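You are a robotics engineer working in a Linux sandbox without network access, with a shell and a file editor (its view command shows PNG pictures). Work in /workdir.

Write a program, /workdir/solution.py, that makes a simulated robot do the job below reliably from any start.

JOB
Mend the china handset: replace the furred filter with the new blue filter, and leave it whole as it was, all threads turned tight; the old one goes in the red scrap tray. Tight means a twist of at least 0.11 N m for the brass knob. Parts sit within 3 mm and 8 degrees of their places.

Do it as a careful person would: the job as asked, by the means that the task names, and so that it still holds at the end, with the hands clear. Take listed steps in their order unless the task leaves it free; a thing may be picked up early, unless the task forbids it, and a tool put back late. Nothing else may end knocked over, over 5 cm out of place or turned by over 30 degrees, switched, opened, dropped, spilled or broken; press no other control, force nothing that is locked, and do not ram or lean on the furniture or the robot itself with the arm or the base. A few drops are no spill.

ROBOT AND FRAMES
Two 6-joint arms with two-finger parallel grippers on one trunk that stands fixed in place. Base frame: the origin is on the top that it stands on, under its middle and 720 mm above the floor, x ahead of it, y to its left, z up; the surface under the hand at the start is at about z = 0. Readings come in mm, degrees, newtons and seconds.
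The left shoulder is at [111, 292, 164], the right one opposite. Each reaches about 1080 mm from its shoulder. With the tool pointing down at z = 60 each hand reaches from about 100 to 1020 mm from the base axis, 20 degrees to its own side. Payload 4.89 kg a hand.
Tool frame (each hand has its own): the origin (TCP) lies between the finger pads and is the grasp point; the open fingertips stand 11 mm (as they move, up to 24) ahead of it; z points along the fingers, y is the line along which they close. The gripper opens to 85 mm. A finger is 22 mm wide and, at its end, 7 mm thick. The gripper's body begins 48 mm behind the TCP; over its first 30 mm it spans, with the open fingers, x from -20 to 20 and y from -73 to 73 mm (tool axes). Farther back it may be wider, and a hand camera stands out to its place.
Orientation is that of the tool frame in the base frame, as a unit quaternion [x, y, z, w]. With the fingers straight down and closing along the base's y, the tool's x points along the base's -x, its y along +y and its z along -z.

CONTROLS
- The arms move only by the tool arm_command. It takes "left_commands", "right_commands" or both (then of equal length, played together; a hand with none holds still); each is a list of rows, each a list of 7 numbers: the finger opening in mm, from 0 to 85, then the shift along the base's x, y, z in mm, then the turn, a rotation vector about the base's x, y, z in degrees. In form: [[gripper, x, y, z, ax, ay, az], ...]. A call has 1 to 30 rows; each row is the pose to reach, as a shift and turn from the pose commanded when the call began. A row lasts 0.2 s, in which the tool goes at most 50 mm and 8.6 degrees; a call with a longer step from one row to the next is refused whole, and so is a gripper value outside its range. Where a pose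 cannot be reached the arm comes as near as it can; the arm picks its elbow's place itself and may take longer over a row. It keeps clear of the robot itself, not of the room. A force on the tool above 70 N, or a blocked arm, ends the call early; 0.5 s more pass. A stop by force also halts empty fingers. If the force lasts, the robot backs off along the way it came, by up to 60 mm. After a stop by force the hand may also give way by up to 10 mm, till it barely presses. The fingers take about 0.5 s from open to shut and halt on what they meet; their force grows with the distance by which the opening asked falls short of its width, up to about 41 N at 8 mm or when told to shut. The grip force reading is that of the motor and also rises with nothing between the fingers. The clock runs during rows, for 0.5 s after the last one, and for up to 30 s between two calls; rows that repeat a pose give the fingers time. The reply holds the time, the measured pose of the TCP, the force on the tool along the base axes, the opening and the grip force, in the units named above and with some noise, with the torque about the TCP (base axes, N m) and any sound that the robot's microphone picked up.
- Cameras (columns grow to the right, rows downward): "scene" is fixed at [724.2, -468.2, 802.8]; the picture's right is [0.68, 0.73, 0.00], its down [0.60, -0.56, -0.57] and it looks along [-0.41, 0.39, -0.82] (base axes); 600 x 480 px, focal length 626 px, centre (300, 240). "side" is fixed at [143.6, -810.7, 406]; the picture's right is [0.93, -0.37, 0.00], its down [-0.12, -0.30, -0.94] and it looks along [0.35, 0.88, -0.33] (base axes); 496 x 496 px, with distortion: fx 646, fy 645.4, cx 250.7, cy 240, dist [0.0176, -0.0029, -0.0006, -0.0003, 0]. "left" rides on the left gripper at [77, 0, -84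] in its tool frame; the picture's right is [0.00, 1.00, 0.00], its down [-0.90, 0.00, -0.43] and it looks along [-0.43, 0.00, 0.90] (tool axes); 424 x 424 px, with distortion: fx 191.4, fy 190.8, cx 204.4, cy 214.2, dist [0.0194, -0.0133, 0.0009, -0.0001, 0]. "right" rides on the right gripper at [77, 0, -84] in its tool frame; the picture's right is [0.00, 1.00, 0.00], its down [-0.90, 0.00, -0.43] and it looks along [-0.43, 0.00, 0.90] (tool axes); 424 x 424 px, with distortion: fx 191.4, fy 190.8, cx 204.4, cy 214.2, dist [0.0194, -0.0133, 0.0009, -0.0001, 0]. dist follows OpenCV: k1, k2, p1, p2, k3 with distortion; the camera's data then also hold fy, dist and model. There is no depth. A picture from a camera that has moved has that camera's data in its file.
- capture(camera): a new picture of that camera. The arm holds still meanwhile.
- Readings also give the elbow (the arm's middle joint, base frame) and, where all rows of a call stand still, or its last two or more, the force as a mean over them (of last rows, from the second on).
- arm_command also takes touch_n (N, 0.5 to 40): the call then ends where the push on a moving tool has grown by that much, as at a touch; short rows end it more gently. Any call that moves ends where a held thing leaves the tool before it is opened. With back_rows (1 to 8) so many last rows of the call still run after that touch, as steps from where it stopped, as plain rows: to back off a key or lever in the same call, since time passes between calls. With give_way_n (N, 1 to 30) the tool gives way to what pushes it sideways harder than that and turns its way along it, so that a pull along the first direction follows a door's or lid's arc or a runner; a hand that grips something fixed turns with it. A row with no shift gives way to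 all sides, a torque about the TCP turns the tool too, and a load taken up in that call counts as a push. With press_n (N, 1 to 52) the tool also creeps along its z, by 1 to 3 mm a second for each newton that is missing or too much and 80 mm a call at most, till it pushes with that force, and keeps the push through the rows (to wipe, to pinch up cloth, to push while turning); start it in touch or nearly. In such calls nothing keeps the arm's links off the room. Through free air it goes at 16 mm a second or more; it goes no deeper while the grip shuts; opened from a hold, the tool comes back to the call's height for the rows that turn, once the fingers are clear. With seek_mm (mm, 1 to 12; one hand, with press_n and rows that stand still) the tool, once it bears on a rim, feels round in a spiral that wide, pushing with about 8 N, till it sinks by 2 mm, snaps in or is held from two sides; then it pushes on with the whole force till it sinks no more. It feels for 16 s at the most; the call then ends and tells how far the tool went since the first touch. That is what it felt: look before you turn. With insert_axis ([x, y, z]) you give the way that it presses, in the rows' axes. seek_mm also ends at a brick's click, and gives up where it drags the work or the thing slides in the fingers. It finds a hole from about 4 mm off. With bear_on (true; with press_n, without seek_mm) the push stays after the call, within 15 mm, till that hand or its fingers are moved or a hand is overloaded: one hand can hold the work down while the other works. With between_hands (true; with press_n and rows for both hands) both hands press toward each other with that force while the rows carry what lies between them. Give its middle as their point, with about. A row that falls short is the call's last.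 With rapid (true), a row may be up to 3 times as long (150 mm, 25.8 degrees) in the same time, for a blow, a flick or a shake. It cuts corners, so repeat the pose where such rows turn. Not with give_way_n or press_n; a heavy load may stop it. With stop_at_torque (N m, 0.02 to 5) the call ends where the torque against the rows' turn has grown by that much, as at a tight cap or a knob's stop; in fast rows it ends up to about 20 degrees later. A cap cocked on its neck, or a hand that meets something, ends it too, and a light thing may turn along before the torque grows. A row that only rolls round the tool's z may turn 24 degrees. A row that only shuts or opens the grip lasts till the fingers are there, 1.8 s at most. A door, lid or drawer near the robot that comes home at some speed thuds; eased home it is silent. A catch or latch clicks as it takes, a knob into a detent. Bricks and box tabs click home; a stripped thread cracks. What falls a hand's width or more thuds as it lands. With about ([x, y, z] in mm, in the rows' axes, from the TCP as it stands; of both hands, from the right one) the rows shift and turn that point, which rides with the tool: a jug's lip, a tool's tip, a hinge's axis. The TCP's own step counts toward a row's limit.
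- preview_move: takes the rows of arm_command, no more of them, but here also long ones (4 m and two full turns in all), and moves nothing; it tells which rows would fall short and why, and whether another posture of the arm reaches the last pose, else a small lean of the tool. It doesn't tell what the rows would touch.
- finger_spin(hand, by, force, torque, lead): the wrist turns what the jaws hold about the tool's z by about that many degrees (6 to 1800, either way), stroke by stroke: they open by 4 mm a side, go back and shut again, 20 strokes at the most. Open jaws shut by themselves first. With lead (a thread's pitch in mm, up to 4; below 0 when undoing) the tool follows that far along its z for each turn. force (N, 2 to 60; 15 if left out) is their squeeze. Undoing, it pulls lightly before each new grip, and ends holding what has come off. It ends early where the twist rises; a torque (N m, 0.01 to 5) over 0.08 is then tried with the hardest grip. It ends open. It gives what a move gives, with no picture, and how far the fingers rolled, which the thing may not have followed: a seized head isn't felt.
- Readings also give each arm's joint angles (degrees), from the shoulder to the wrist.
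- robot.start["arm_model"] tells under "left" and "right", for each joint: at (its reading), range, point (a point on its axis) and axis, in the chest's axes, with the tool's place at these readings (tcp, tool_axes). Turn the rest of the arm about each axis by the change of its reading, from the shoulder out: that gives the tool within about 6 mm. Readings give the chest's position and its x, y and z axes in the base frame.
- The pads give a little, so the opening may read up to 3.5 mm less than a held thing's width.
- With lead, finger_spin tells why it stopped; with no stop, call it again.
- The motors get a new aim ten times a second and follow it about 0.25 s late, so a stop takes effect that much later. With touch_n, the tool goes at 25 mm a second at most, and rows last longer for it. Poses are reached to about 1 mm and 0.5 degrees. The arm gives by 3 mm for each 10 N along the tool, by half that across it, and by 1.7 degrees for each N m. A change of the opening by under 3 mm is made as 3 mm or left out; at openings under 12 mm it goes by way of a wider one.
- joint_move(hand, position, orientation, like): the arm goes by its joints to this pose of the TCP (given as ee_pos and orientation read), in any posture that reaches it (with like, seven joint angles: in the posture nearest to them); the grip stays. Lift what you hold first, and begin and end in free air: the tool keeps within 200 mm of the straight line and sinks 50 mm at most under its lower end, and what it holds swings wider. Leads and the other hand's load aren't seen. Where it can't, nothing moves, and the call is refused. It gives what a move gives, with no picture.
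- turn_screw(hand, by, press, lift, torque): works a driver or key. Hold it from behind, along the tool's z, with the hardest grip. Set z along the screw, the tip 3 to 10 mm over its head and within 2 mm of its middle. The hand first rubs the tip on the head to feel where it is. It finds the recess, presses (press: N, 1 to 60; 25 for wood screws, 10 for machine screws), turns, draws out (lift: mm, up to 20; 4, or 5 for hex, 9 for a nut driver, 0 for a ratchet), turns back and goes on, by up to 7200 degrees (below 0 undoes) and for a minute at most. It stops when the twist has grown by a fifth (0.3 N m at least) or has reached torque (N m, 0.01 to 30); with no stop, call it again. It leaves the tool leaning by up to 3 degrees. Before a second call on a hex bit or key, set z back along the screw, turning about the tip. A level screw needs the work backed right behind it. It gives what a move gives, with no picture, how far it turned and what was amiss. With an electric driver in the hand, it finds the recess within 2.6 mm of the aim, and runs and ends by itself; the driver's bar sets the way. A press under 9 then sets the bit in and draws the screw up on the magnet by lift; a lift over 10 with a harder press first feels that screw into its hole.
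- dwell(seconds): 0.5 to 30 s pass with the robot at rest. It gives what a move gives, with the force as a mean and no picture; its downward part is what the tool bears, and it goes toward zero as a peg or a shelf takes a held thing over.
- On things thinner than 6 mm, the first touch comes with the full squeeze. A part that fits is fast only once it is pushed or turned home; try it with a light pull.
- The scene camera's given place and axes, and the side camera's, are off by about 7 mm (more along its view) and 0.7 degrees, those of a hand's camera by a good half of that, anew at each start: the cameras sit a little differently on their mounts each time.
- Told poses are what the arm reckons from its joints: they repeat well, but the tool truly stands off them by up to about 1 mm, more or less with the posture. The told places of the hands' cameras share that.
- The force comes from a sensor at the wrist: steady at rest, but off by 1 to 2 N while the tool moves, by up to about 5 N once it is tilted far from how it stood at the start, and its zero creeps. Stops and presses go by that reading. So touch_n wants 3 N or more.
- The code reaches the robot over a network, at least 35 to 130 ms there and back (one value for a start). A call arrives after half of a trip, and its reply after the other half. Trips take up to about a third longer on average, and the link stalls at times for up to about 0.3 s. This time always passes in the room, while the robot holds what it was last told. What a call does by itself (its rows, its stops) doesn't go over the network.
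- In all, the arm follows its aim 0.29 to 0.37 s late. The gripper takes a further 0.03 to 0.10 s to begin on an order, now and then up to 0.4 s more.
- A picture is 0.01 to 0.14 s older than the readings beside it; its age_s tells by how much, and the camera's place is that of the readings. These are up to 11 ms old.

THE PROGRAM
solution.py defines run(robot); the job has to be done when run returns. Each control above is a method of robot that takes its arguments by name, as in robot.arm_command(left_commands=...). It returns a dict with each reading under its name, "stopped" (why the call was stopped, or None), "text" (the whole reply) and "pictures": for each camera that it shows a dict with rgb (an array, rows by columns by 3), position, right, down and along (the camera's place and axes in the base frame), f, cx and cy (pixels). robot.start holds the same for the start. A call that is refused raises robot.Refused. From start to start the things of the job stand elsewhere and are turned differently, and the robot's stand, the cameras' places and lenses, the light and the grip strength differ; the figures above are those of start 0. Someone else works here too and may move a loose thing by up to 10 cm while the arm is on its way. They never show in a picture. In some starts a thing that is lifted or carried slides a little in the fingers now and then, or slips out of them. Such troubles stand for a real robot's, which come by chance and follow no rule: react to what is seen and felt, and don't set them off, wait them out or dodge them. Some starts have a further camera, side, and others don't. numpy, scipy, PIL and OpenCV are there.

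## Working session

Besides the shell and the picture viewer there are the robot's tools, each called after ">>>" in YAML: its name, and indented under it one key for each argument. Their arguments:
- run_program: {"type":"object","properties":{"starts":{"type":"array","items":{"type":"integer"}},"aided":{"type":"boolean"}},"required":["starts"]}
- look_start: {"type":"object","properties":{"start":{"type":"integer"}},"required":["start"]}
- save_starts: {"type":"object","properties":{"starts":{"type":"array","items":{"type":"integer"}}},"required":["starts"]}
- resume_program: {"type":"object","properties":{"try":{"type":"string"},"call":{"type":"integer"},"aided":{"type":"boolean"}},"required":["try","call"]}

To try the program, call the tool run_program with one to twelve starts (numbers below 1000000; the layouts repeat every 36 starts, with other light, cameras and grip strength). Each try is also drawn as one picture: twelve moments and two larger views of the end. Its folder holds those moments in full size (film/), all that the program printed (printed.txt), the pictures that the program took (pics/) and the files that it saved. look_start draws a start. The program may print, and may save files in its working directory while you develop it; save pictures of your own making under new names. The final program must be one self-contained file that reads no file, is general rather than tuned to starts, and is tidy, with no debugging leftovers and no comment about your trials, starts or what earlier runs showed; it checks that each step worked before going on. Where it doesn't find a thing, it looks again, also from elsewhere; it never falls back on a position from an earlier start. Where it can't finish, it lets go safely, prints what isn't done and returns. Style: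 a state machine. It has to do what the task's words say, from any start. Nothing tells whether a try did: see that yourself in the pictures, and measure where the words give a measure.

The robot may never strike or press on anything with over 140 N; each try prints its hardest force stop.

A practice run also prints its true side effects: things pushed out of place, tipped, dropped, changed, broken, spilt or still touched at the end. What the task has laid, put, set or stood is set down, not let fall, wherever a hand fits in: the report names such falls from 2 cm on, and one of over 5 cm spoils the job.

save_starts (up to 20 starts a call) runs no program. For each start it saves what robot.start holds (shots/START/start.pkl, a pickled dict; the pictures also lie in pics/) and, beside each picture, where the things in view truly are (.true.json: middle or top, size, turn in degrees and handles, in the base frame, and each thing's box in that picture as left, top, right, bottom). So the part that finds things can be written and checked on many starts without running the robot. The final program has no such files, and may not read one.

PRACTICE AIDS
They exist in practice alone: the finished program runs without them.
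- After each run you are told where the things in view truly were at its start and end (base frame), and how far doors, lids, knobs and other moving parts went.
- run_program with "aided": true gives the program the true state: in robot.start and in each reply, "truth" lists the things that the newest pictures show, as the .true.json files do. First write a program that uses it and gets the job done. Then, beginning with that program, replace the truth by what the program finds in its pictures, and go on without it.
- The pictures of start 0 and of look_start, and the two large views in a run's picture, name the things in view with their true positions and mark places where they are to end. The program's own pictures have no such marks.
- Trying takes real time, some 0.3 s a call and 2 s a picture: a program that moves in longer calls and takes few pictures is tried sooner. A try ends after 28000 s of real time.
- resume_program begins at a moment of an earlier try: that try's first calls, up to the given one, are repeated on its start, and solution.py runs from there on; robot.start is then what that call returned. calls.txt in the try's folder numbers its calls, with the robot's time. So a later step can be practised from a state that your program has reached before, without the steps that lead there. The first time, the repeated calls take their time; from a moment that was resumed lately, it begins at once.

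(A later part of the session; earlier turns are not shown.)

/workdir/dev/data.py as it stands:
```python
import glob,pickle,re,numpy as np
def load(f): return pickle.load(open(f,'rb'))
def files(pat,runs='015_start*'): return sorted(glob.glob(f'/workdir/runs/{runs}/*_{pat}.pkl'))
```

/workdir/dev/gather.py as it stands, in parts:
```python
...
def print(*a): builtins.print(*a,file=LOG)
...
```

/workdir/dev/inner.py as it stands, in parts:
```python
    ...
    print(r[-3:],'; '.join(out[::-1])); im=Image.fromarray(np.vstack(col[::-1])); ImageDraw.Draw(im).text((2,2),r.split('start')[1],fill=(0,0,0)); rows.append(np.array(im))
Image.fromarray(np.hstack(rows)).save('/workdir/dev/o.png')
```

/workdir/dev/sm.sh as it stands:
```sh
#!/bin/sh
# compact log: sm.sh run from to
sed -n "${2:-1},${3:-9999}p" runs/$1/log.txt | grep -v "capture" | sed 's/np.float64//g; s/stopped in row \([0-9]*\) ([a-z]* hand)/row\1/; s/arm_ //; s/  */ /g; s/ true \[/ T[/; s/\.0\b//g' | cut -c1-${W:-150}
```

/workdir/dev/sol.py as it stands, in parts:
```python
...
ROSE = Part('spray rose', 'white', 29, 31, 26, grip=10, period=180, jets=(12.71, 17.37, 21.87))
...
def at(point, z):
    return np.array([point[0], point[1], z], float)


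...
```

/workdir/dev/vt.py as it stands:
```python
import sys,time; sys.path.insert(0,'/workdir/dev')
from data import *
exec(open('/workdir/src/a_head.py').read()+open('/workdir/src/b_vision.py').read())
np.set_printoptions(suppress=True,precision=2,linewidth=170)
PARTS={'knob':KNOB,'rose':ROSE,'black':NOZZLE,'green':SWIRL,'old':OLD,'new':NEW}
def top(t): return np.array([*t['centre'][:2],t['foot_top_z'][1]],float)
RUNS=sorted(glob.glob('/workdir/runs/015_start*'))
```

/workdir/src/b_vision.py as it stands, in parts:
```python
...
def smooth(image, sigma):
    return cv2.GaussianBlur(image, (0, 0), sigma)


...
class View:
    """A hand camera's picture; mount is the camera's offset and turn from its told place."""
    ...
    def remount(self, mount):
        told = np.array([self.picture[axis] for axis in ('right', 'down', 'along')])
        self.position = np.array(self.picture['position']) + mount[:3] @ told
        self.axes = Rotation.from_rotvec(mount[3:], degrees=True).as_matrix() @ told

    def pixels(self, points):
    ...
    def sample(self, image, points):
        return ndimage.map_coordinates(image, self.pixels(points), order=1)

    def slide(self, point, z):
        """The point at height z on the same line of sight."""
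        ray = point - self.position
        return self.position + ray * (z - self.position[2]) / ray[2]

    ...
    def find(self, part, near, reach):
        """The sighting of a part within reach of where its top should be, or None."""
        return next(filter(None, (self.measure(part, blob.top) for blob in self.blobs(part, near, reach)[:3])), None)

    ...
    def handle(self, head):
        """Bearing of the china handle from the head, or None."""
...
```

>>> run_program:
  starts: [312,313,314,315,316,317,318,319,320,321]
  aided: true

```text
start 312: the program ran to its end; ended at 810 s after 290 calls; force stops 0; side effects: none; picture: runs/021_start312/film.png
truly, at the start (base frame, mm): china handset body middle [198.0, -130.0, 33.0], turned -90.0 degrees; blue filter middle [222.0, 152.0, 9.0], turned 158.0 degrees; spray rose middle [198.0, -58.0, 42.0], turned -90.0 degrees; brass knob middle [198.0, -58.0, 64.0], turned -90.0 degrees; scrap top [224.0, -381.0, 4.0], turned -82.0 degrees; cleaning sponge middle [550.0, 30.0, 277.0]; tile sponge middle [550.0, -90.0, 277.0]; bathroom cleaner spray middle [561.0, 150.0, 374.0], turned -180.0 degrees; handset leaflet middle [489.0, -390.0, 133.0], turned -82.0 degrees; glass cleaner spray middle [561.0, 280.0, 374.0], turned -180.0 degrees; red scrap tray middle [224.0, -381.0, 8.0], turned -82.0 degrees
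truly, at the end (base frame, mm): china handset body middle [197.0, -130.0, 33.0], turned -90.0 degrees; blue filter middle [196.0, -58.0, 31.0], turned -69.0 degrees; spray rose middle [197.0, -58.0, 42.0], turned -90.0 degrees; brass knob middle [197.0, -58.0, 64.0], turned -100.0 degrees; furred filter middle [244.0, -375.0, 9.0], turned -76.0 degrees; scrap top [224.0, -381.0, 4.0], turned -82.0 degrees; glass cleaner spray middle [561.0, 280.0, 374.0], turned -180.0 degrees; handset leaflet middle [489.0, -390.0, 133.0], turned -82.0 degrees; red scrap tray middle [224.0, -381.0, 8.0], turned -82.0 degrees; tile sponge middle [550.0, -90.0, 277.0]; bathroom cleaner spray middle [561.0, 150.0, 374.0], turned -180.0 degrees; white spares tray middle [258.0, 158.0, 8.0], turned -60.0 degrees; cleaning sponge middle [550.0, 30.0, 277.0]
strip: the fingers have missed the spray rose
scrap: the fingers have missed the furred filter
The handset is mended, and the furred filter lies in the scrap tray.
calls 290 time 809.5

start 313: the program ran to its end; ended at 820 s after 438 calls; force stops 1, the hardest at 70 N; side effects: none; picture: runs/021_start313/film.png
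truly, at the start (base frame, mm): china handset body middle [248.0, -80.0, 33.0], turned -90.0 degrees; blue filter middle [263.0, 262.0, 9.0], turned 101.0 degrees; spray rose middle [248.0, -8.0, 42.0], turned -90.0 degrees; brass knob middle [248.0, -8.0, 64.0], turned -90.0 degrees; scrap top [266.0, -378.0, 4.0], turned -127.0 degrees; cleaning sponge middle [600.0, 80.0, 277.0]; tile sponge middle [600.0, -40.0, 277.0]; bathroom cleaner spray middle [611.0, 200.0, 374.0], turned -180.0 degrees; handset leaflet middle [541.0, -406.0, 133.0], turned -94.0 degrees; glass cleaner spray middle [611.0, 330.0, 374.0], turned -180.0 degrees; glass cleaner trigger middle [643.0, 330.0, 437.0], turned to -0.0 degrees (shut 0.0, open 22.0); white spares tray middle [254.0, 234.0, 8.0], turned -99.0 degrees
truly, at the end (base frame, mm): china handset body middle [247.0, -90.0, 33.0], turned -91.0 degrees; blue filter middle [247.0, -18.0, 31.0], turned 125.0 degrees; green swirl disc middle [247.0, -18.0, 40.0], turned -91.0 degrees; black nozzle disc middle [248.0, -18.0, 49.0], turned -91.0 degrees; spray rose middle [276.0, -88.0, 28.0], turned -89.0 degrees; brass knob middle [217.0, 71.0, 7.0], turned -91.0 degrees; furred filter middle [287.0, -374.0, 9.0], turned -95.0 degrees; scrap top [266.0, -378.0, 4.0], turned -127.0 degrees; handset leaflet middle [541.0, -406.0, 133.0], turned -94.0 degrees; red scrap tray middle [266.0, -378.0, 8.0], turned -127.0 degrees; tile sponge middle [600.0, -40.0, 277.0]
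truly, parts that move: glass cleaner trigger turns from 0 (shut) to 22 (open) degrees: -0 at the start, -0 to -0 on the way, -0 at the end
scrap: the fingers have missed the furred filter
fit: the left hand did not get through: out of reach
recover: the left hand did not get through: out of reach
recover: the left hand did not get through: out of reach
recover: the left hand did not get through: out of reach
recover: the left hand did not get through: out of reach
recover: the left hand did not get through: out of reach
recover: the left hand did not get through: out of reach
Not done: fitting the spray rose, fitting the brass knob, tightening the knob, the last check
calls 438 time 819.7

start 314: the program ran to its end; ended at 871 s after 343 calls; force stops 0; side effects: none; picture: runs/021_start314/film.png
truly, at the start (base frame, mm): china handset body middle [298.0, -30.0, 33.0], turned -90.0 degrees; blue filter middle [307.0, 319.0, 9.0], turned -8.0 degrees; spray rose middle [298.0, 42.0, 42.0], turned -90.0 degrees; brass knob middle [298.0, 42.0, 64.0], turned -90.0 degrees; scrap top [309.0, -268.0, 4.0], turned -92.0 degrees; cleaning sponge middle [650.0, 130.0, 277.0]; tile sponge middle [650.0, 10.0, 277.0]; bathroom cleaner spray middle [661.0, 250.0, 374.0], turned -180.0 degrees; bathroom cleaner trigger middle [693.0, 250.0, 437.0], turned to -0.0 degrees (shut 0.0, open 22.0); handset leaflet middle [602.0, -334.0, 133.0], turned -94.0 degrees; glass cleaner spray middle [661.0, 380.0, 374.0], turned -180.0 degrees; glass cleaner trigger middle [693.0, 380.0, 437.0], turned to -0.0 degrees (shut 0.0, open 22.0); red scrap tray middle [309.0, -268.0, 8.0], turned -92.0 degrees; white spares tray middle [317.0, 283.0, 8.0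], turned -83.0 degrees
truly, at the end (base frame, mm): china handset body middle [314.0, -46.0, 33.0], turned -95.0 degrees; blue filter middle [321.0, 25.0, 31.0], turned 52.0 degrees; spray rose middle [320.0, 25.0, 42.0], turned -96.0 degrees; brass knob middle [320.0, 25.0, 64.0], turned -109.0 degrees; furred filter middle [309.0, -268.0, 9.0], turned -89.0 degrees; scrap top [309.0, -268.0, 4.0], turned -92.0 degrees; red scrap tray middle [309.0, -268.0, 8.0], turned -92.0 degrees; glass cleaner spray middle [661.0, 380.0, 374.0], turned -180.0 degrees; white spares tray middle [317.0, 283.0, 8.0], turned -83.0 degrees; handset leaflet middle [602.0, -334.0, 133.0], turned -94.0 degrees; bathroom cleaner spray middle [661.0, 250.0, 374.0], turned -180.0 degrees; glass cleaner trigger middle [693.0, 380.0, 437.0], turned to -0.0 degrees (shut 0.0, open 22.0); bathroom cleaner trigger middle [693.0, 250.0, 437.0], turned to -0.0 degrees (shut 0.0, open 22.0); cleaning sponge middle [650.0, 130.0, 277.0]
truly, parts that move: bathroom cleaner trigger turns from 0 (shut) to 22 (open) degrees: -0 at the start, -0 to -0 on the way, -0 at the end; glass cleaner trigger turns from 0 (shut) to 22 (open) degrees: -0 at the start, -0 to -0 on the way, -0 at the end
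scrap: something is in the way in the scrap tray
fit: the green swirl disc has not met the handset
fit: the left hand did not get through: out of reach
recover: the left hand did not get through: out of reach
fit: the handset is not where it was
The handset is mended, and the furred filter lies in the scrap tray.
calls 343 time 871.2

start 315: the program ran to its end; ended at 845 s after 335 calls; force stops 0; side effects: none; picture: runs/021_start315/film.png
truly, at the start (base frame, mm): china handset body middle [298.0, -30.0, 33.0], turned -90.0 degrees; blue filter middle [322.0, 292.0, 9.0], turned -54.0 degrees; spray rose middle [298.0, 42.0, 42.0], turned -90.0 degrees; brass knob middle [298.0, 42.0, 64.0], turned -90.0 degrees; scrap top [284.0, -358.0, 4.0], turned -117.0 degrees; cleaning sponge middle [650.0, 130.0, 277.0]; handset leaflet middle [578.0, -319.0, 133.0], turned -100.0 degrees; bathroom cleaner spray middle [661.0, 250.0, 374.0], turned -180.0 degrees; tile sponge middle [650.0, 10.0, 277.0]; glass cleaner spray middle [661.0, 380.0, 374.0], turned -180.0 degrees; white spares tray middle [301.0, 264.0, 8.0], turned -115.0 degrees
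truly, at the end (base frame, mm): china handset body middle [301.0, -29.0, 33.0], turned -89.0 degrees; blue filter middle [299.0, 43.0, 31.0], turned -95.0 degrees; spray rose middle [299.0, 43.0, 42.0], turned -89.0 degrees; brass knob middle [299.0, 42.0, 64.0], turned -107.0 degrees; furred filter middle [304.0, -352.0, 9.0], turned -73.0 degrees; scrap top [284.0, -358.0, 4.0], turned -117.0 degrees; red scrap tray middle [284.0, -358.0, 8.0], turned -117.0 degrees; handset leaflet middle [578.0, -319.0, 133.0], turned -100.0 degrees; white spares tray middle [301.0, 264.0, 8.0], turned -115.0 degrees; cleaning sponge middle [650.0, 130.0, 277.0]
scrap: the fingers have missed the furred filter
scrap: the fingers have missed the furred filter
fit: the handset is not where it was
The handset is mended, and the furred filter lies in the scrap tray.
calls 335 time 844.8

start 316: the program ran to its end; ended at 798 s after 297 calls; force stops 0; side effects: none; picture: runs/021_start316/film.png
truly, at the start (base frame, mm): china handset body middle [248.0, -80.0, 33.0], turned -90.0 degrees; blue filter middle [199.0, 178.0, 5.0], turned 165.0 degrees; spray rose middle [248.0, -8.0, 42.0], turned -90.0 degrees; brass knob middle [248.0, -8.0, 64.0], turned -90.0 degrees; scrap top [253.0, -397.0, 4.0], turned -106.0 degrees; cleaning sponge middle [600.0, 80.0, 277.0]; tile sponge middle [600.0, -40.0, 277.0]; bathroom cleaner spray middle [611.0, 200.0, 374.0], turned -180.0 degrees; bathroom cleaner trigger middle [643.0, 200.0, 437.0], turned to -0.0 degrees (shut 0.0, open 22.0); handset leaflet middle [529.0, -384.0, 133.0], turned -85.0 degrees; glass cleaner spray middle [611.0, 330.0, 374.0], turned -180.0 degrees; red scrap tray middle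 [253.0, -397.0, 8.0], turned -106.0 degrees
truly, at the end (base frame, mm): china handset body middle [248.0, -80.0, 33.0], turned -89.0 degrees; blue filter middle [247.0, -9.0, 31.0], turned 152.0 degrees; spray rose middle [247.0, -8.0, 42.0], turned -89.0 degrees; brass knob middle [247.0, -8.0, 64.0], turned -98.0 degrees; furred filter middle [274.0, -394.0, 9.0], turned -83.0 degrees; scrap top [253.0, -397.0, 4.0], turned -106.0 degrees; glass cleaner spray middle [611.0, 330.0, 374.0], turned -180.0 degrees; handset leaflet middle [529.0, -384.0, 133.0], turned -85.0 degrees; red scrap tray middle [253.0, -397.0, 8.0], turned -106.0 degrees; bathroom cleaner spray middle [611.0, 200.0, 374.0], turned -180.0 degrees; white spares tray middle [286.0, 185.0, 8.0], turned -69.0 degrees; bathroom cleaner trigger middle [643.0, 200.0, 437.0], turned to -0.0 degrees (shut 0.0, open 22.0); guest towel middle [581.0, 733.0, 341.0], its own corners [[593.0, 596.0, 218.0], [606.0, 867.0, 226.0], [572.0, 865.0, 224.0], [564.0, 600.0, 228.0]], 12% lying open; tile sponge middle [600.0, -40.0, 277.0]; cleaning sponge middle [600.0, 80.0, 277.0]
truly, parts that move: bathroom cleaner trigger turns from 0 (shut) to 22 (open) degrees: -0 at the start, -0 to -0 on the way, -0 at the end
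strip: the fingers have missed the green swirl disc
strip: the fingers have missed the green swirl disc
scrap: something is in the way in the scrap tray
The handset is mended, and the furred filter lies in the scrap tray.
calls 297 time 797.9

start 317: the program ran to its end; ended at 141 s after 76 calls; force stops 0; side effects: none; picture: runs/021_start317/film.png
truly, at the start (base frame, mm): china handset body middle [198.0, -130.0, 33.0], turned -90.0 degrees; blue filter middle [187.0, 144.0, 9.0], turned 61.0 degrees; spray rose middle [198.0, -58.0, 42.0], turned -90.0 degrees; brass knob middle [198.0, -58.0, 64.0], turned -90.0 degrees; scrap top [235.0, -449.0, 4.0], turned -82.0 degrees; cleaning sponge middle [550.0, 30.0, 277.0]; tile sponge middle [550.0, -90.0, 277.0]; bathroom cleaner spray middle [561.0, 150.0, 374.0], turned -180.0 degrees; handset leaflet middle [497.0, -417.0, 133.0], turned -83.0 degrees; red scrap tray middle [235.0, -449.0, 8.0], turned -82.0 degrees
truly, at the end (base frame, mm): china handset body middle [198.0, -130.0, 33.0], turned -90.0 degrees; blue filter middle [187.0, 144.0, 9.0], turned 61.0 degrees; spray rose middle [198.0, -58.0, 42.0], turned -90.0 degrees; brass knob middle [198.0, -58.0, 64.0], turned -90.0 degrees; scrap top [235.0, -449.0, 4.0], turned -82.0 degrees; white spares tray middle [206.0, 125.0, 8.0], turned -86.0 degrees; tile sponge middle [550.0, -90.0, 277.0]; red scrap tray middle [235.0, -449.0, 8.0], turned -82.0 degrees
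survey: the handle was not found
survey: the handle was not found
survey: the handle was not found
survey: the handle was not found
survey: the handle was not found
survey: the handle was not found
Not done: scrapping the furred filter, fitting the blue filter, tightening the knob, the last check
calls 76 time 140.6

start 318: the program ran to its end; ended at 970 s after 607 calls; force stops 0; side effects: none; picture: runs/021_start318/film.png
truly, at the start (base frame, mm): china handset body middle [198.0, -130.0, 33.0], turned -90.0 degrees; blue filter middle [215.0, 206.0, 9.0], turned -147.0 degrees; spray rose middle [198.0, -58.0, 42.0], turned -90.0 degrees; brass knob middle [198.0, -58.0, 64.0], turned -90.0 degrees; scrap top [220.0, -389.0, 4.0], turned -110.0 degrees; cleaning sponge middle [550.0, 30.0, 277.0]; tile sponge middle [550.0, -90.0, 277.0]; bathroom cleaner spray middle [561.0, 150.0, 374.0], turned -180.0 degrees; glass cleaner spray middle [561.0, 280.0, 374.0], turned -180.0 degrees; handset leaflet middle [484.0, -393.0, 133.0], turned -80.0 degrees; white spares tray middle [244.0, 195.0, 8.0], turned -118.0 degrees
truly, at the end (base frame, mm): 
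scrap: the right hand did not get through: out of reach
scrap: the right hand did not get through: out of reach
fit: the green swirl disc could not be picked up
fit: the green swirl disc could not be picked up
fit: the green swirl disc could not be picked up
fit: the green swirl disc could not be picked up
fit: the green swirl disc could not be picked up
Not done: fitting the green swirl disc, fitting the black nozzle disc, fitting the spray rose, fitting the brass knob, tightening the knob, the last check
calls 607 time 969.8

start 319: the program ran to its end; ended at 450 s after 311 calls; force stops 0; side effects: none; picture: runs/021_start319/film.png
truly, at the start (base frame, mm): china handset body middle [298.0, -30.0, 33.0], turned -90.0 degrees; blue filter middle [301.0, 237.0, 9.0], turned -28.0 degrees; spray rose middle [298.0, 42.0, 42.0], turned -90.0 degrees; brass knob middle [298.0, 42.0, 64.0], turned -90.0 degrees; scrap top [313.0, -287.0, 4.0], turned -99.0 degrees; cleaning sponge middle [650.0, 130.0, 277.0]; bathroom cleaner spray middle [661.0, 250.0, 374.0], turned -180.0 degrees; tile sponge middle [650.0, 10.0, 277.0]; handset leaflet middle [604.0, -360.0, 133.0], turned -88.0 degrees; glass cleaner spray middle [661.0, 380.0, 374.0], turned -180.0 degrees; white spares tray middle [298.0, 225.0, 8.0], turned -62.0 degrees; red scrap tray middle [313.0, -287.0, 8.0], turned -99.0 degrees
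truly, at the end (base frame, mm): china handset body middle [378.0, 1.0, 33.0], turned -90.0 degrees; blue filter middle [301.0, 237.0, 9.0], turned -28.0 degrees; spray rose middle [378.0, 73.0, 42.0], turned -90.0 degrees; brass knob middle [378.0, 73.0, 64.0], turned -90.0 degrees; scrap top [313.0, -287.0, 4.0], turned -99.0 degrees; white spares tray middle [298.0, 225.0, 8.0], turned -62.0 degrees; cleaning sponge middle [650.0, 130.0, 277.0]; tile sponge middle [650.0, 10.0, 277.0]; red scrap tray middle [313.0, -287.0, 8.0], turned -99.0 degrees; handset leaflet middle [604.0, -360.0, 133.0], turned -88.0 degrees; bathroom cleaner spray middle [661.0, 250.0, 374.0], turned -180.0 degrees; glass cleaner spray middle [661.0, 380.0, 374.0], turned -180.0 degrees
unscrew: the handset is not where it was
strip: the spray rose was not found
recover: the spray rose was not found
recover: the spray rose was not found
recover: the spray rose was not found
recover: the spray rose was not found
recover: the spray rose was not found
recover: the black nozzle disc was not found
Not done: scrapping the furred filter, fitting the blue filter, fitting the spray rose, fitting the brass knob, tightening the knob, the last check
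calls 311 time 449.6

start 320: the program ran to its end; ended at 488 s after 320 calls; force stops 0; side effects: none; picture: runs/021_start320/film.png
truly, at the start (base frame, mm): china handset body middle [248.0, -80.0, 33.0], turned -90.0 degrees; blue filter middle [298.0, 264.0, 9.0], turned -64.0 degrees; spray rose middle [248.0, -8.0, 42.0], turned -90.0 degrees; brass knob middle [248.0, -8.0, 64.0], turned -90.0 degrees; scrap top [252.0, -383.0, 4.0], turned -92.0 degrees; cleaning sponge middle [600.0, 80.0, 277.0]; tile sponge middle [600.0, -40.0, 277.0]; bathroom cleaner spray middle [611.0, 200.0, 374.0], turned -180.0 degrees; handset leaflet middle [551.0, -371.0, 133.0], turned -90.0 degrees; bathroom cleaner trigger middle [643.0, 200.0, 437.0], turned to -0.0 degrees (shut 0.0, open 22.0); glass cleaner spray middle [611.0, 330.0, 374.0], turned -180.0 degrees; red scrap tray middle [252.0, -383.0, 8.0], turned -92.0 degrees; white spares tray middle [304.0, 231.0, 8.0], turned -90.0 degrees
truly, at the end (base frame, mm): china handset body middle [198.0, -10.0, 33.0], turned -90.0 degrees; blue filter middle [298.0, 264.0, 9.0], turned -64.0 degrees; spray rose middle [198.0, 62.0, 42.0], turned -90.0 degrees; brass knob middle [198.0, 62.0, 64.0], turned -90.0 degrees; scrap top [252.0, -383.0, 4.0], turned -92.0 degrees; white spares tray middle [304.0, 231.0, 8.0], turned -90.0 degrees; handset leaflet middle [551.0, -371.0, 133.0], turned -90.0 degrees; red scrap tray middle [252.0, -383.0, 8.0], turned -92.0 degrees; tile sponge middle [600.0, -40.0, 277.0]; cleaning sponge middle [600.0, 80.0, 277.0]; bathroom cleaner spray middle [611.0, 200.0, 374.0], turned -180.0 degrees; glass cleaner spray middle [611.0, 330.0,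 374.0], turned -180.0 degrees
truly, parts that move: bathroom cleaner trigger turns from 0 (shut) to 22 (open) degrees: -0 at the start, -0 to -0 on the way, -0 at the end
unscrew: the fingers have missed the knob
strip: the spray rose was not found
recover: the spray rose was not found
recover: the spray rose was not found
recover: the spray rose was not found
recover: the spray rose was not found
recover: the spray rose was not found
recover: the spray rose was not found
Not done: scrapping the furred filter, fitting the blue filter, fitting the spray rose, fitting the brass knob, tightening the knob, the last check
calls 320 time 487.4

start 321: the program ran to its end; ended at 864 s after 358 calls; force stops 0; side effects: none; picture: runs/021_start321/film.png
truly, at the start (base frame, mm): china handset body middle [198.0, -130.0, 33.0], turned -90.0 degrees; blue filter middle [238.0, 147.0, 9.0], turned 160.0 degrees; spray rose middle [198.0, -58.0, 42.0], turned -90.0 degrees; brass knob middle [198.0, -58.0, 64.0], turned -90.0 degrees; scrap top [200.0, -398.0, 4.0], turned -87.0 degrees; tile sponge middle [550.0, -90.0, 277.0]; cleaning sponge middle [550.0, 30.0, 277.0]; bathroom cleaner spray middle [561.0, 150.0, 374.0], turned -180.0 degrees; handset leaflet middle [476.0, -417.0, 133.0], turned -99.0 degrees; glass cleaner spray middle [561.0, 280.0, 374.0], turned -180.0 degrees; white spares tray middle [256.0, 184.0, 8.0], turned -124.0 degrees; red scrap tray middle [200.0, -398.0, 8.0], turned -87.0 degrees
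truly, at the end (base frame, mm): china handset body middle [199.0, -128.0, 33.0], turned -89.0 degrees; blue filter middle [197.0, -56.0, 31.0], turned 112.0 degrees; spray rose middle [197.0, -56.0, 42.0], turned -89.0 degrees; brass knob middle [197.0, -56.0, 64.0], turned -104.0 degrees; furred filter middle [219.0, -395.0, 9.0], turned -96.0 degrees; scrap top [200.0, -398.0, 4.0], turned -87.0 degrees; handset leaflet middle [476.0, -417.0, 133.0], turned -99.0 degrees; tile sponge middle [550.0, -90.0, 277.0]; red scrap tray middle [200.0, -398.0, 8.0], turned -87.0 degrees; white spares tray middle [256.0, 185.0, 8.0], turned -124.0 degrees; cleaning sponge middle [550.0, 30.0, 277.0]
strip: the fingers have missed the green swirl disc
strip: the fingers have missed the green swirl disc
scrap: something is in the way in the scrap tray
fit: the brass knob has slipped out of the fingers
The handset is mended, and the furred filter lies in the scrap tray.
calls 358 time 863.9
```

```bash
cd /workdir; for s in 319 320; do echo "== $s"; n=$(grep -n '^\* unscrew' runs/021_start$s/log.txt | head -1 | cut -d: -f1); grep -n INJECT runs/021_start$s/log.txt; W=135 dev/sm.sh 021_start$s $n $((n+52)); done
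```

```text
== 319
72:!!! INJECT shift H 3 [-43 -43 0]
* unscrew
 #45 t80 l 6r [85 -4 -195 -0 0 0 0] -> [297.8 42.7 104.7] w 85.2 g 0.1 F [0 0 -0] Tz 0 
 measure spray rose [298.1 42.7 57] -> [298.3 42.7 57] s0.93 tilt 0.1 spin 90 T[298 42 42] yaw -90 tilt 0
!!! INJECT shift H 3 [-43 -43 0]
* steady_handle
 #48 t85 r 14r [38 -83 182 -192 12 -12 90] -> [256.5 -158.2 108.2] w 38 g 0.1 F [0 -1 1] Tz -0.04 
!!! TROUBLE the handset is not where it was
* recover
 #50 t86 r 3r [40 0 0 0 0 0 0] -> [256.5 -158.3 108.2] w 41.2 g 0 F [0 -1 1] Tz -0.03 
 #51 t87 r 2r [40 0 0 0 0 0 0] -> [256.5 -158.3 108.2] w 41.2 g 0 F [0 -1 1] Tz -0.04 
 #52 t91 r 14r [85 83 -182 192 -12 12 -90] -> [340.6 -340.1 300] w 85.2 g 0 F [-0 1 -0] Tz -0.02 
 #53 t92 l 3r [85 -43 -43 0 0 0 0] -> [255.4 0.1 105] w 85.2 g 0.1 F [1 0 -0] Tz 0.02 
 #55 t93 l 2r [85 -0 -0 0 0 0 0] -> [255.7 -0.4 105.2] w 85.2 g 0 F [0 1 0] Tz 0 
* search left brass knob [255.1 -0.6 14.5]
 #57 t95 l 4r [85 60 -0 95 0 0 0] -> [315.3 -0.7 200.4] w 85.2 g 0.1 F [-0 -0 0] Tz -0.02 
 #59 t97 l 4r [85 -2 53 -95 0 0 0] -> [313.5 52.3 105] w 85.2 g 0 F [0 -0 0] Tz 0 
 measure brass knob [331.6 36.9 14.5] -> None T[298 42 64] yaw -90 tilt 0
 measure brass knob [318.1 38.4 14.5] -> None T[298 42 64] yaw -90 tilt 0
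 #61 t98 l 5r [85 -18 47 135 0 0 0] -> [295.1 99.6 240.3] w 85.2 g 0.1 F [1 0 -0] Tz -0.01 
 #63 t100 l 5r [85 19 -69 -135 0 0 0] -> [313.3 31.2 104.8] w 85.2 g 0.1 F [0 0 -0] Tz 0.02 
 measure brass knob [331.6 47.4 14.5] -> None T[298 42 64] yaw -90 tilt 0
 measure brass knob [318.1 44.4 14.5] -> [328.8 46.5 14.5] s0.81 tilt 0 spin 0 T[298 42 64] yaw -90 tilt 0
 #65 t102 l 3r [85 -58 -32 0 0 0 0] -> [254.8 -0.6 104.8] w 85.2 g 0.1 F [0 0 -0] Tz 0 
* search left spray rose [255.1 -0.6 57]
 #67 t104 l 4r [85 60 0 95 0 0 0] -> [315.5 -0.3 200.4] w 85.2 g 0.1 F [-0 0 -0] Tz 0 
 #69 t105 l 4r [85 -18 43 -95 0 0 0] -> [297.2 42.8 105.1] w 85.2 g 0 F [0 -0 0] Tz 0.02 
 measure spray rose [298.6 42.9 57] -> [298.2 42.5 57] s0.93 tilt 0.2 spin 90.1 T[298 42 42] yaw -90 tilt 0
* strip
 #71 t107 l 2r [85 1 -0 -0 0 0 0] -> [298.6 42.3 105] w 85.2 g 0 F [0 0 0] Tz 0.03 
 measure spray rose [298.2 44 57] -> [298.1 43 57] s0.93 tilt 0.2 spin 90.1 T[298 42 42] yaw -90 tilt 0
* grasp left spray rose [298.1 43 57]
 #73 t109 l 2r [71 -0 1 -11 0 0 0] -> [298.4 42.9 94.5] w 71.2 g 0.1 F [0 -0 0] Tz 0 
 #74 t112 l 6r [71 -0 0 -39 0 0 0] {'touch_n': 6} -> [298.1 43.1 55.6] w 71.2 g 0 F [0 0 0] Tz 0.02 
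 #75 t113 l 3r [0 0 0 0 0 0 0] -> [298.2 43.1 55.9] w 58 g 31 F [0 0 2] Tz 0.04 
* park left
* lower left [218.1 73 0] [0 0 0]
 #76 t115 l 6r [0 0 0 48 0 0 0] -> [298.1 43.1 104] w 58 g 30.1 F [0 -0 -6] Tz -0.01 
 #77 t116 l 4r [0 -80 30 -0 0 0 0] -> [218.2 73.2 103.3] w 58 g 31.2 F [0 -0 -5] Tz -0.02 
 #78 t120 l 15r [0 0 -0 -66 0 0 0] {'touch_n': 6} -> [218.4 73.5 56] w 58 g 30.8 F [0 -0 -5] Tz 0 STOP row12: the force on the tool cha
 = lower False
* lower left [378.1 73 0] [0 0 0]
== 320
80:!!! INJECT shift H 5 [-2 93 0]
* unscrew
 #45 t80 l 8r [85 -51 -272 0 0 0 0] -> [248.7 -8.2 104.5] w 85.2 g 0 F [-0 1 0] Tz -0.02 
 measure spray rose [248.2 -8.2 57] -> [248.3 -8.3 57] s0.95 tilt 0.2 spin 89.9 T[248 -8 42] yaw -90 tilt 0
* steady_handle
 #48 t84 r 14r [38 -91 174 -192 12 -12 90] -> [249.5 -165.7 108] w 38.4 g 0.1 F [0 0 0] Tz 0 
 measure spray rose [248.3 -8.3 57] -> [248.2 -8.3 57] s0.95 tilt 0.3 spin 89.8 T[248 -8 42] yaw -90 tilt 0
 #50 t89 r 5r [38 -0 21 -77 0 0 0] {'touch_n': 8} -> [249 -145 31.2] w 38.4 g 0.1 F [0 0 0] Tz -0.01 
 #51 t90 r 3r [0 0 0 0 0 0 0] -> [249.1 -145 31.2] w 26.9 g 43.7 F [1 1 0] Tz 0 
 measure spray rose [248.2 -8.3 57] -> [248.2 -8.1 57] s0.95 tilt 0.2 spin 90.1 T[248 -8 42] yaw -90 tilt 0
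!!! INJECT shift H 5 [-2 93 0]
* grasp left brass knob [246.7 84.6 71.5]
 #53 t93 l 4r [33 -2 93 3 0 0 0] -> [246.9 85.4 108] w 33.2 g 0 F [-1 -0 -0] Tz 0.01 
 #54 t95 l 4r [33 -0 -0 -23 0 0 0] {'touch_n': 6} -> [247.3 85.1 84.9] w 33.2 g 0 F [-0 0 0] Tz 0.01 
 #55 t96 l 3r [0 0 0 0 0 0 0] -> [247.3 85 85.8] w 0 g 31.6 F [0 0 0] Tz 0.02 
 #56 t98 l 3r [33 0 0 0 0 0 0] -> [247.3 85 85.7] w 32.8 g 0.1 F [-0 1 0] Tz 0.01 
 #57 t99 l 2r [33 0 0 20 0 0 0] -> [247.4 85.1 105] w 32.8 g 0 F [-0 1 -0] Tz -0.01 
!!! TROUBLE the fingers have missed the knob
* recover
 #58 t100 r 3r [40 0 0 0 0 0 0] -> [249 -145.1 31.2] w 40 g 0.1 F [-0 0 -0] Tz -0.03 
 #59 t101 r 3r [40 0 -19 71 0 0 0] -> [249.1 -164.4 102.1] w 40 g 0 F [0 1 -1] Tz -0.01 
 #60 t102 r 2r [40 0 0 3 0 0 0] -> [248.8 -164.3 105.2] w 40 g 0.1 F [0 0 -1] Tz -0.02 
 #61 t106 r 14r [85 91 -176 195 -12 12 -90] -> [339.9 -339.8 299.8] w 85.2 g 0 F [0 0 -0] Tz 0 
 #62 t107 l 2r [85 -0 -0 0 0 0 0] -> [246.4 85 105] w 85.2 g 0 F [-0 -0 -0] Tz 0 
 #64 t109 l 2r [85 0 -0 0 0 0 0] -> [246.4 85 105] w 85.2 g 0.1 F [-0 -0 -0] Tz 0 
* search left brass knob [246.7 84.6 14.5]
 #66 t110 l 4r [85 60 -0 95 0 0 0] -> [306.6 84.3 200.1] w 85.2 g 0.1 F [-1 0 -0] Tz -0.02 
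 #68 t112 l 5r [85 -52 -112 -95 0 0 0] -> [254.3 -27.9 104.2] w 85.2 g 0 F [0 0 0] Tz 0.01 
 #70 t114 l 8r [85 32 213 135 0 0 0] -> [286.7 184.6 239.8] w 85.2 g 0.1 F [-0 -0 -0] Tz -0.01 
 #72 t117 l 8r [85 -29 -226 -135 0 0 0] -> [257 -41.6 104.6] w 85.2 g 0.1 F [0 0 0] Tz -0.01 
 #74 t119 l 5r [85 30 26 135 0 0 0] -> [286.9 -15.6 240.3] w 85.2 g 0.1 F [-0 0 -0] Tz -0.02 
 #76 t121 l 5r [85 -30 9 -135 0 0 0] -> [256.9 -7 105.1] w 85.2 g 0.2 F [-1 0 0] Tz 0.02 
 measure brass knob [272.2 -8.4 14.5] -> [282.5 -8.4 14.5] s0.83 tilt 0 spin 0 T[248 -8 64] yaw -90 tilt 0
 #78 t122 l 4r [85 -10 92 -0 0 0 0] -> [246.8 84.7 104.9] w 85.2 g 0.1 F [-0 -0 -0] Tz -0.01 
* search left spray rose [246.7 84.6 57]
 #80 t124 l 4r [85 60 -0 95 0 0 0] -> [306.8 84.6 200.7] w 85.2 g 0 F [-1 0 0] Tz -0.01 
 #82 t126 l 5r [85 -59 -93 -95 0 0 0] -> [248.2 -8.5 105.1] w 85.2 g 0 F [0 0 0] Tz 0 
 measure spray rose [248.2 -8.4 57] -> [248.3 -8.4 57] s0.95 tilt 0.2 spin 90.2 T[248 -8 42] yaw -90 tilt 0
* strip
 #84 t128 l 2r [85 0 -0 -0 0 0 0] -> [248.4 -8.4 105.2] w 85.2 g 0 F [0 0 0] Tz -0.01 
```

```bash
cd /workdir; W=135 dev/sm.sh 021_start317 1 22; ls runs/021_start317/*.pkl | head -5
```

```text
* survey
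 #1 t2 l 7r [85 -211 0 0 0 0 0] -> [350.2 -0.4 341.1] w 85.2 g 0.1 F [0 -0 0] Tz 0.02 
 #2 t5 l 12r [85 -0 420 -41 0 0 0] -> [350 419.7 299.6] w 85.2 g 0 F [0 -0 0] Tz 0.01 
 #3 t7 r 4r [85 -111 0 0 0 0 0] -> [339.9 -478 365.1] w 85.2 g 0 F [1 -0 -0] Tz 0.01 
 #4 t9 r 5r [85 0 138 -65 0 0 0] -> [339.5 -340 299.9] w 85.2 g 0.1 F [0 -1 -1] Tz 0.01 
* search left spray rose [250 40 57]
 #5 t12 l 11r [85 -40 -380 -100 0 0 0] -> [309.8 39.6 200.4] w 85.2 g 0.1 F [-0 0 0] Tz 0.03 
 #7 t14 l 6r [85 -117 -102 -95 0 0 0] -> [192.8 -61.5 105] w 85.2 g 0.1 F [0 0 0] Tz 0.02 
 measure spray rose [193 -62 57] -> [193.8 -62.4 57] s0.92 tilt 0.4 spin 90 T[198 -58 42] yaw -90 tilt 0
* calibrate right
 #9 t19 l 15r [85 157 482 195 0 0 0] -> [350.3 419.6 299.8] w 85.2 g 0 F [-1 -1 0] Tz 0.01 
 #10 t22 r 11r [85 -146 278 -195 0 0 0] -> [193.3 -62.7 104.5] w 85.2 g 0 F [0 -1 -1] Tz 0 
 measure spray rose [202.8 -56.4 57] -> [195.2 -56.2 67.2] s0.90 tilt 0.8 spin 89.7 T[198 -58 42] yaw -90 tilt 0
!!! TROUBLE the handle was not found
* recover
* survey
 #12 t24 l 3r [85 0 0 40 0 0 0] -> [350.3 419.6 340.2] w 85.2 g 0 F [-0 -0 -1] Tz 0.02 
 #13 t25 l 2r [85 -0 0 0 0 0 0] -> [350.3 419.6 340.1] w 85.2 g 0 F [-0 -0 -1] Tz 0.01 
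 #14 t26 l 3r [85 -0 0 -40 0 0 0] -> [349.9 420.5 299.8] w 85.2 g 0.1 F [-0 -0 1] Tz 0.03 
runs/021_start317/p006_left.pkl
runs/021_start317/p008_left.pkl
runs/021_start317/p011_right.pkl
runs/021_start317/p019_left.pkl
runs/021_start317/p021_left.pkl
```

```bash
cd /workdir && cat > dev/t19.py <<'EOF'
from vt import *
from PIL import Image
ims=[]
for f,H in (('021_start317/p011_right.pkl',(195.2,-56.2)),('021_start317/p008_left.pkl',(193.8,-62.4))):
    o=pickle.load(open('/workdir/runs/'+f,'rb')); v=View(o['pic'],np.zeros(6))
    g=lambda a:np.repeat((a[...,None]*255).astype(np.uint8),3,2)
    ims.append(np.hstack([o['pic']['rgb'],g(v.colours['white']),g(v.colours['grey'])])[60:300]); print(v.handle(at(H,0)))
    print(o['pic']['rgb'][v.pixels(at(H,13)+[0,-115,0]).astype(int)[0],v.pixels(at(H,13)+[0,-115,0]).astype(int)[1]], o['pic']['rgb'][60:100,100:300].mean((0,1)))
Image.fromarray(np.vstack(ims)).save('/workdir/dev/o.png')
EOF
cd dev && python3 t19.py
```

```text
None
[232 254 255] [198.29 179.03 139.19]
-89.5
[255 255 255] [208.1  167.14 117.95]
```

View /workdir/dev/o.png

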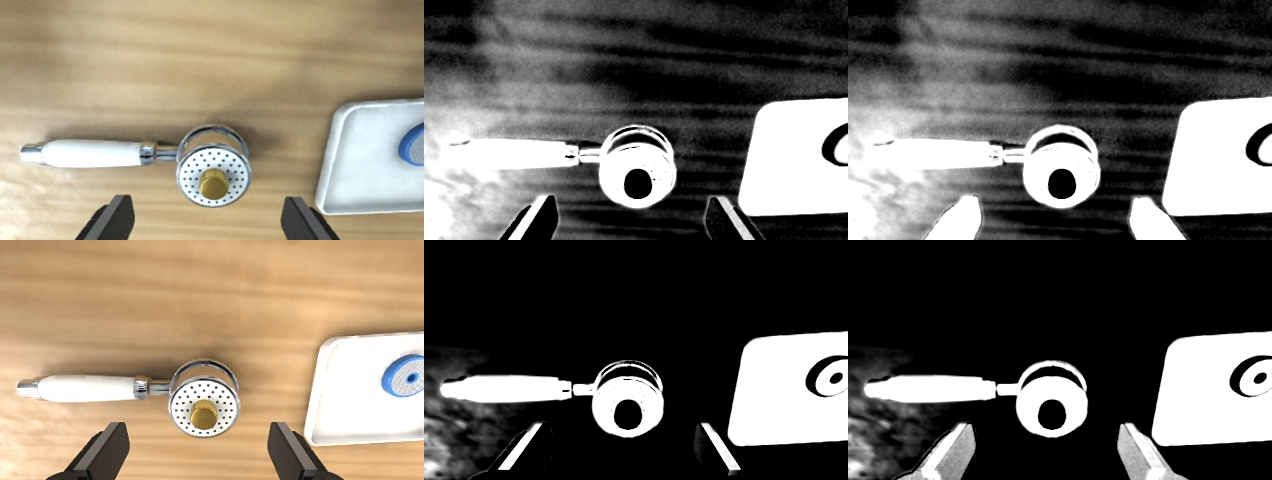

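```bash
cd /workdir && ls shots | wc -l && cat > dev/t20.py <<'EOF'
from vt import *
import json
from PIL import Image
def lg(rgb):
    r,g,b=np.log(np.asarray(rgb,float)+6).T; return np.array([r-b,g-(r+b)/2,(r+g+b)/3]).T
R=[];N=[]
for d in sorted(glob.glob('/workdir/runs/0[12]*_start*')):
    if int(d.split('/')[-1][:3])<16: continue
    for side in ('left','right'):
        for f in sorted(glob.glob(f'{d}/pics/*_{side}.json'))[1:]:
            j=json.load(open(f))
            if not 170<j['position'][2]<200: continue
            j['rgb']=np.array(Image.open(f[:-4]+'png').convert('RGB')); v=View(j,np.zeros(6))
            s=v.find(ROSE,at(v.position+[77,0,0],57),30)
            if not s: print('no rose',f[-40:]); break
            H=v.slide(s.top,57); rgb=smooth(v.rgb,1)
            samp=lambda p:np.array([v.sample(rgb[...,c],p) for c in range(3)]).T
            pts=at(H,20)+np.array([[x,-y,0] for x in (-4,0,4) for y in range(90,140,5)])
            side_pts=at(H,0)+np.array([[x,-y,0] for x in (-28,-22,22,28) for y in range(90,140,5)])
            R.append([*lg(rgb[375:420,150:260].reshape(-1,3).mean(0)),*np.median(lg(rgb[:212:3,::3].reshape(-1,3)),0),*np.median(lg(samp(pts)),0),*np.median(lg(samp(side_pts)),0)]); N.append(d[-3:]+side[0]); break
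R=np.array(R); pickle.dump((R,N),open('/tmp/casts.pkl','wb')); print(len(R))
for i,n in enumerate(('gripper','table','handle','beside')): print(n,'mean',R[:,3*i:3*i+3].mean(0),'sd',R[:,3*i:3*i+3].std(0),'min',R[:,3*i:3*i+3].min(0),'max',R[:,3*i:3*i+3].max(0))
for n,i in (('table',1),('handle',2),('beside',3)):
  for m,k in (('gripper',0),('table',1)):
    if i==k: continue
    o=[]
    for c in (0,1):
        p=np.polyfit(R[:,3*k+c],R[:,3*i+c],1); e=R[:,3*i+c]-np.polyval(p,R[:,3*k+c]); d=R[:,3*i+c]-R[:,3*k+c]; o.append(f'slope {p[0]:.2f} res {e.std():.3f} diff {d.mean():.2f} sd {d.std():.3f} [{d.min():.2f} {d.max():.2f}]')
    print(n,'vs',m,'|',' | '.join(o))
print([(N[i],R[i,[0,3,6,9]]) for i in np.argsort(R[:,9])[:5]])
EOF
cd dev && python3 t20.py
```

```text
36
122
gripper mean [0.26 0.01 3.7 ] sd [0.08 0.02 0.21] min [ 0.11 -0.03  3.26] max [0.49 0.06 4.58]
table mean [0.55 0.06 4.98] sd [0.06 0.01 0.11] min [0.36 0.04 4.63] max [0.74 0.09 5.24]
handle mean [0.03 0.01 5.5 ] sd [0.04 0.01 0.06] min [-0.05 -0.01  5.28] max [0.18 0.04 5.56]
beside mean [0.48 0.04 4.99] sd [0.06 0.02 0.1 ] min [0.27 0.01 4.69] max [0.67 0.08 5.21]
table vs gripper | slope 0.44 res 0.047 diff 0.29 sd 0.063 [0.07 0.39] | slope 0.65 res 0.009 diff 0.05 sd 0.010 [0.01 0.07]
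handle vs gripper | slope 0.27 res 0.034 diff -0.23 sd 0.065 [-0.49 -0.11] | slope 0.30 res 0.008 diff -0.00 sd 0.014 [-0.05 0.04]
handle vs table | slope 0.50 res 0.028 diff -0.52 sd 0.040 [-0.62 -0.36] | slope 0.39 res 0.007 diff -0.06 sd 0.011 [-0.09 -0.01]
beside vs gripper | slope 0.42 res 0.053 diff 0.22 sd 0.069 [-0.02 0.36] | slope 0.68 res 0.010 diff 0.03 sd 0.011 [-0.01 0.06]
beside vs table | slope 1.00 res 0.023 diff -0.07 sd 0.023 [-0.12 -0.02] | slope 1.02 res 0.005 diff -0.02 sd 0.005 [-0.03 -0.01]
[('317r', array([ 0.26,  0.36, -0.  ,  0.27])), ('196r', array([ 0.25,  0.46, -0.  ,  0.36])), ('201r', array([ 0.38,  0.46, -0.01,  0.36])), ('201r', array([ 0.39,  0.46, -0.02,  0.36])), ('267r', array([ 0.17,  0.44, -0.  ,  0.39]))]
```

```bash
cd /workdir; for s in 313 314 318; do echo "== $s"; grep -n "INJECT\|TROUBLE" runs/021_start$s/log.txt | cut -c1-90 | head -9; done; n=$(grep -n 'TROUBLE the left hand' runs/021_start313/log.txt | head -1 | cut -d: -f1); W=140 dev/sm.sh 021_start313 $((n-22)) $((n+3))
```

```text
== 313
169:!!! INJECT shift T 3 [39 -33 0]
173:!!! INJECT shift H 9 [31 -20 0]
180:!!! TROUBLE the fingers have missed the furred filter
251:!!! INJECT shift G 8 [-29 -17 0]
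360:!!! INJECT shift H 15 [32 -72 0]
404:!!! TROUBLE the left hand did not get through: out of reach
444:!!! TROUBLE the left hand did not get through: out of reach
486:!!! TROUBLE the left hand did not get through: out of reach
526:!!! TROUBLE the left hand did not get through: out of reach
== 314
164:!!! INJECT shift T 3 [22 -56 0]
177:!!! TROUBLE something is in the way in the scrap tray
274:!!! INJECT shift H 12 [14 97 0]
280:!!! TROUBLE the green swirl disc has not met the handset
336:!!! INJECT shift G 10 [54 -33 0]
339:!!! TROUBLE the left hand did not get through: out of reach
342:!!! TROUBLE the left hand did not get through: out of reach
353:!!! INJECT shift H 15 [-65 13 0]
370:!!! TROUBLE the handset is not where it was
== 318
168:!!! INJECT shift T 3 [-90 -1 0]
201:!!! TROUBLE the right hand did not get through: out of reach
244:!!! TROUBLE the right hand did not get through: out of reach
333:!!! INJECT shift H 13 [-36 12 0]
457:!!! TROUBLE the green swirl disc could not be picked up
559:!!! TROUBLE the green swirl disc could not be picked up
656:!!! TROUBLE the green swirl disc could not be picked up
661:!!! INJECT shift H 16 [2 29 0]
754:!!! TROUBLE the green swirl disc could not be picked up
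 #254 t570 l 7r [85 -76 -166 -135 0 0 0] -> [243.3 -157 105.1] w 85 g 0 F [0 0 0] Tz -0.02 
 measure spray rose [239 -161.6 31] -> None T[276 -88 28] yaw -89 tilt 29
 #256 t573 l 5r [85 6 129 -0 0 0 0] -> [249.6 -27.8 105.1] w 85 g 0.1 F [0 0 -0] Tz -0.02 
 #258 t575 l 7r [85 70 -163 135 0 0 0] -> [320.1 -191.3 240.1] w 85 g 0.1 F [0 0 -0] Tz -0.02 
 #260 t577 l 6r [85 -73 58 -135 0 0 0] -> [246.2 -132.5 105.5] w 85 g 0.1 F [0 0 0] Tz -0.02 
 #262 t578 l 2r [85 -1 -17 -0 0 0 0] -> [245.3 -149.9 105] w 85 g 0 F [-0 0 0] Tz -0.02 
 measure spray rose [239 -161.6 31] -> None T[276 -88 28] yaw -89 tilt 29
 #264 t582 l 10r [85 14 259 215 0 0 0] -> [259 108.6 320.3] w 85 g 0.1 F [0 0 0] Tz -0.02 
 #266 t585 l 8r [85 24 164 -215 0 0 0] -> [283.1 273.3 105.2] w 85 g 0.1 F [0 -0 0] Tz -0.02 
 measure spray rose [226.6 280.6 35] -> None T[276 -88 28] yaw -89 tilt 29
 #268 t588 l 4r [85 -71 -83 -0 0 0 0] -> [211.4 190.1 104.5] w 85 g 0.1 F [0 0 -0] Tz -0.02 
 measure spray rose [204.2 197.5 35] -> None T[276 -88 28] yaw -89 tilt 29
 #270 t592 l 15r [85 48 -481 215 0 0 0] -> [254.4 -242.3 298] w 85 g 0.2 F [0 0 0] Tz -0.03 
!!! TROUBLE the left hand did not get through: out of reach
* recover
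 #271 t594 l 8r [85 24 152 -193 -0 -0 -0] -> [279 -89.2 104.9] w 85 g 0 F [-0 0 0] Tz -0.01 
```

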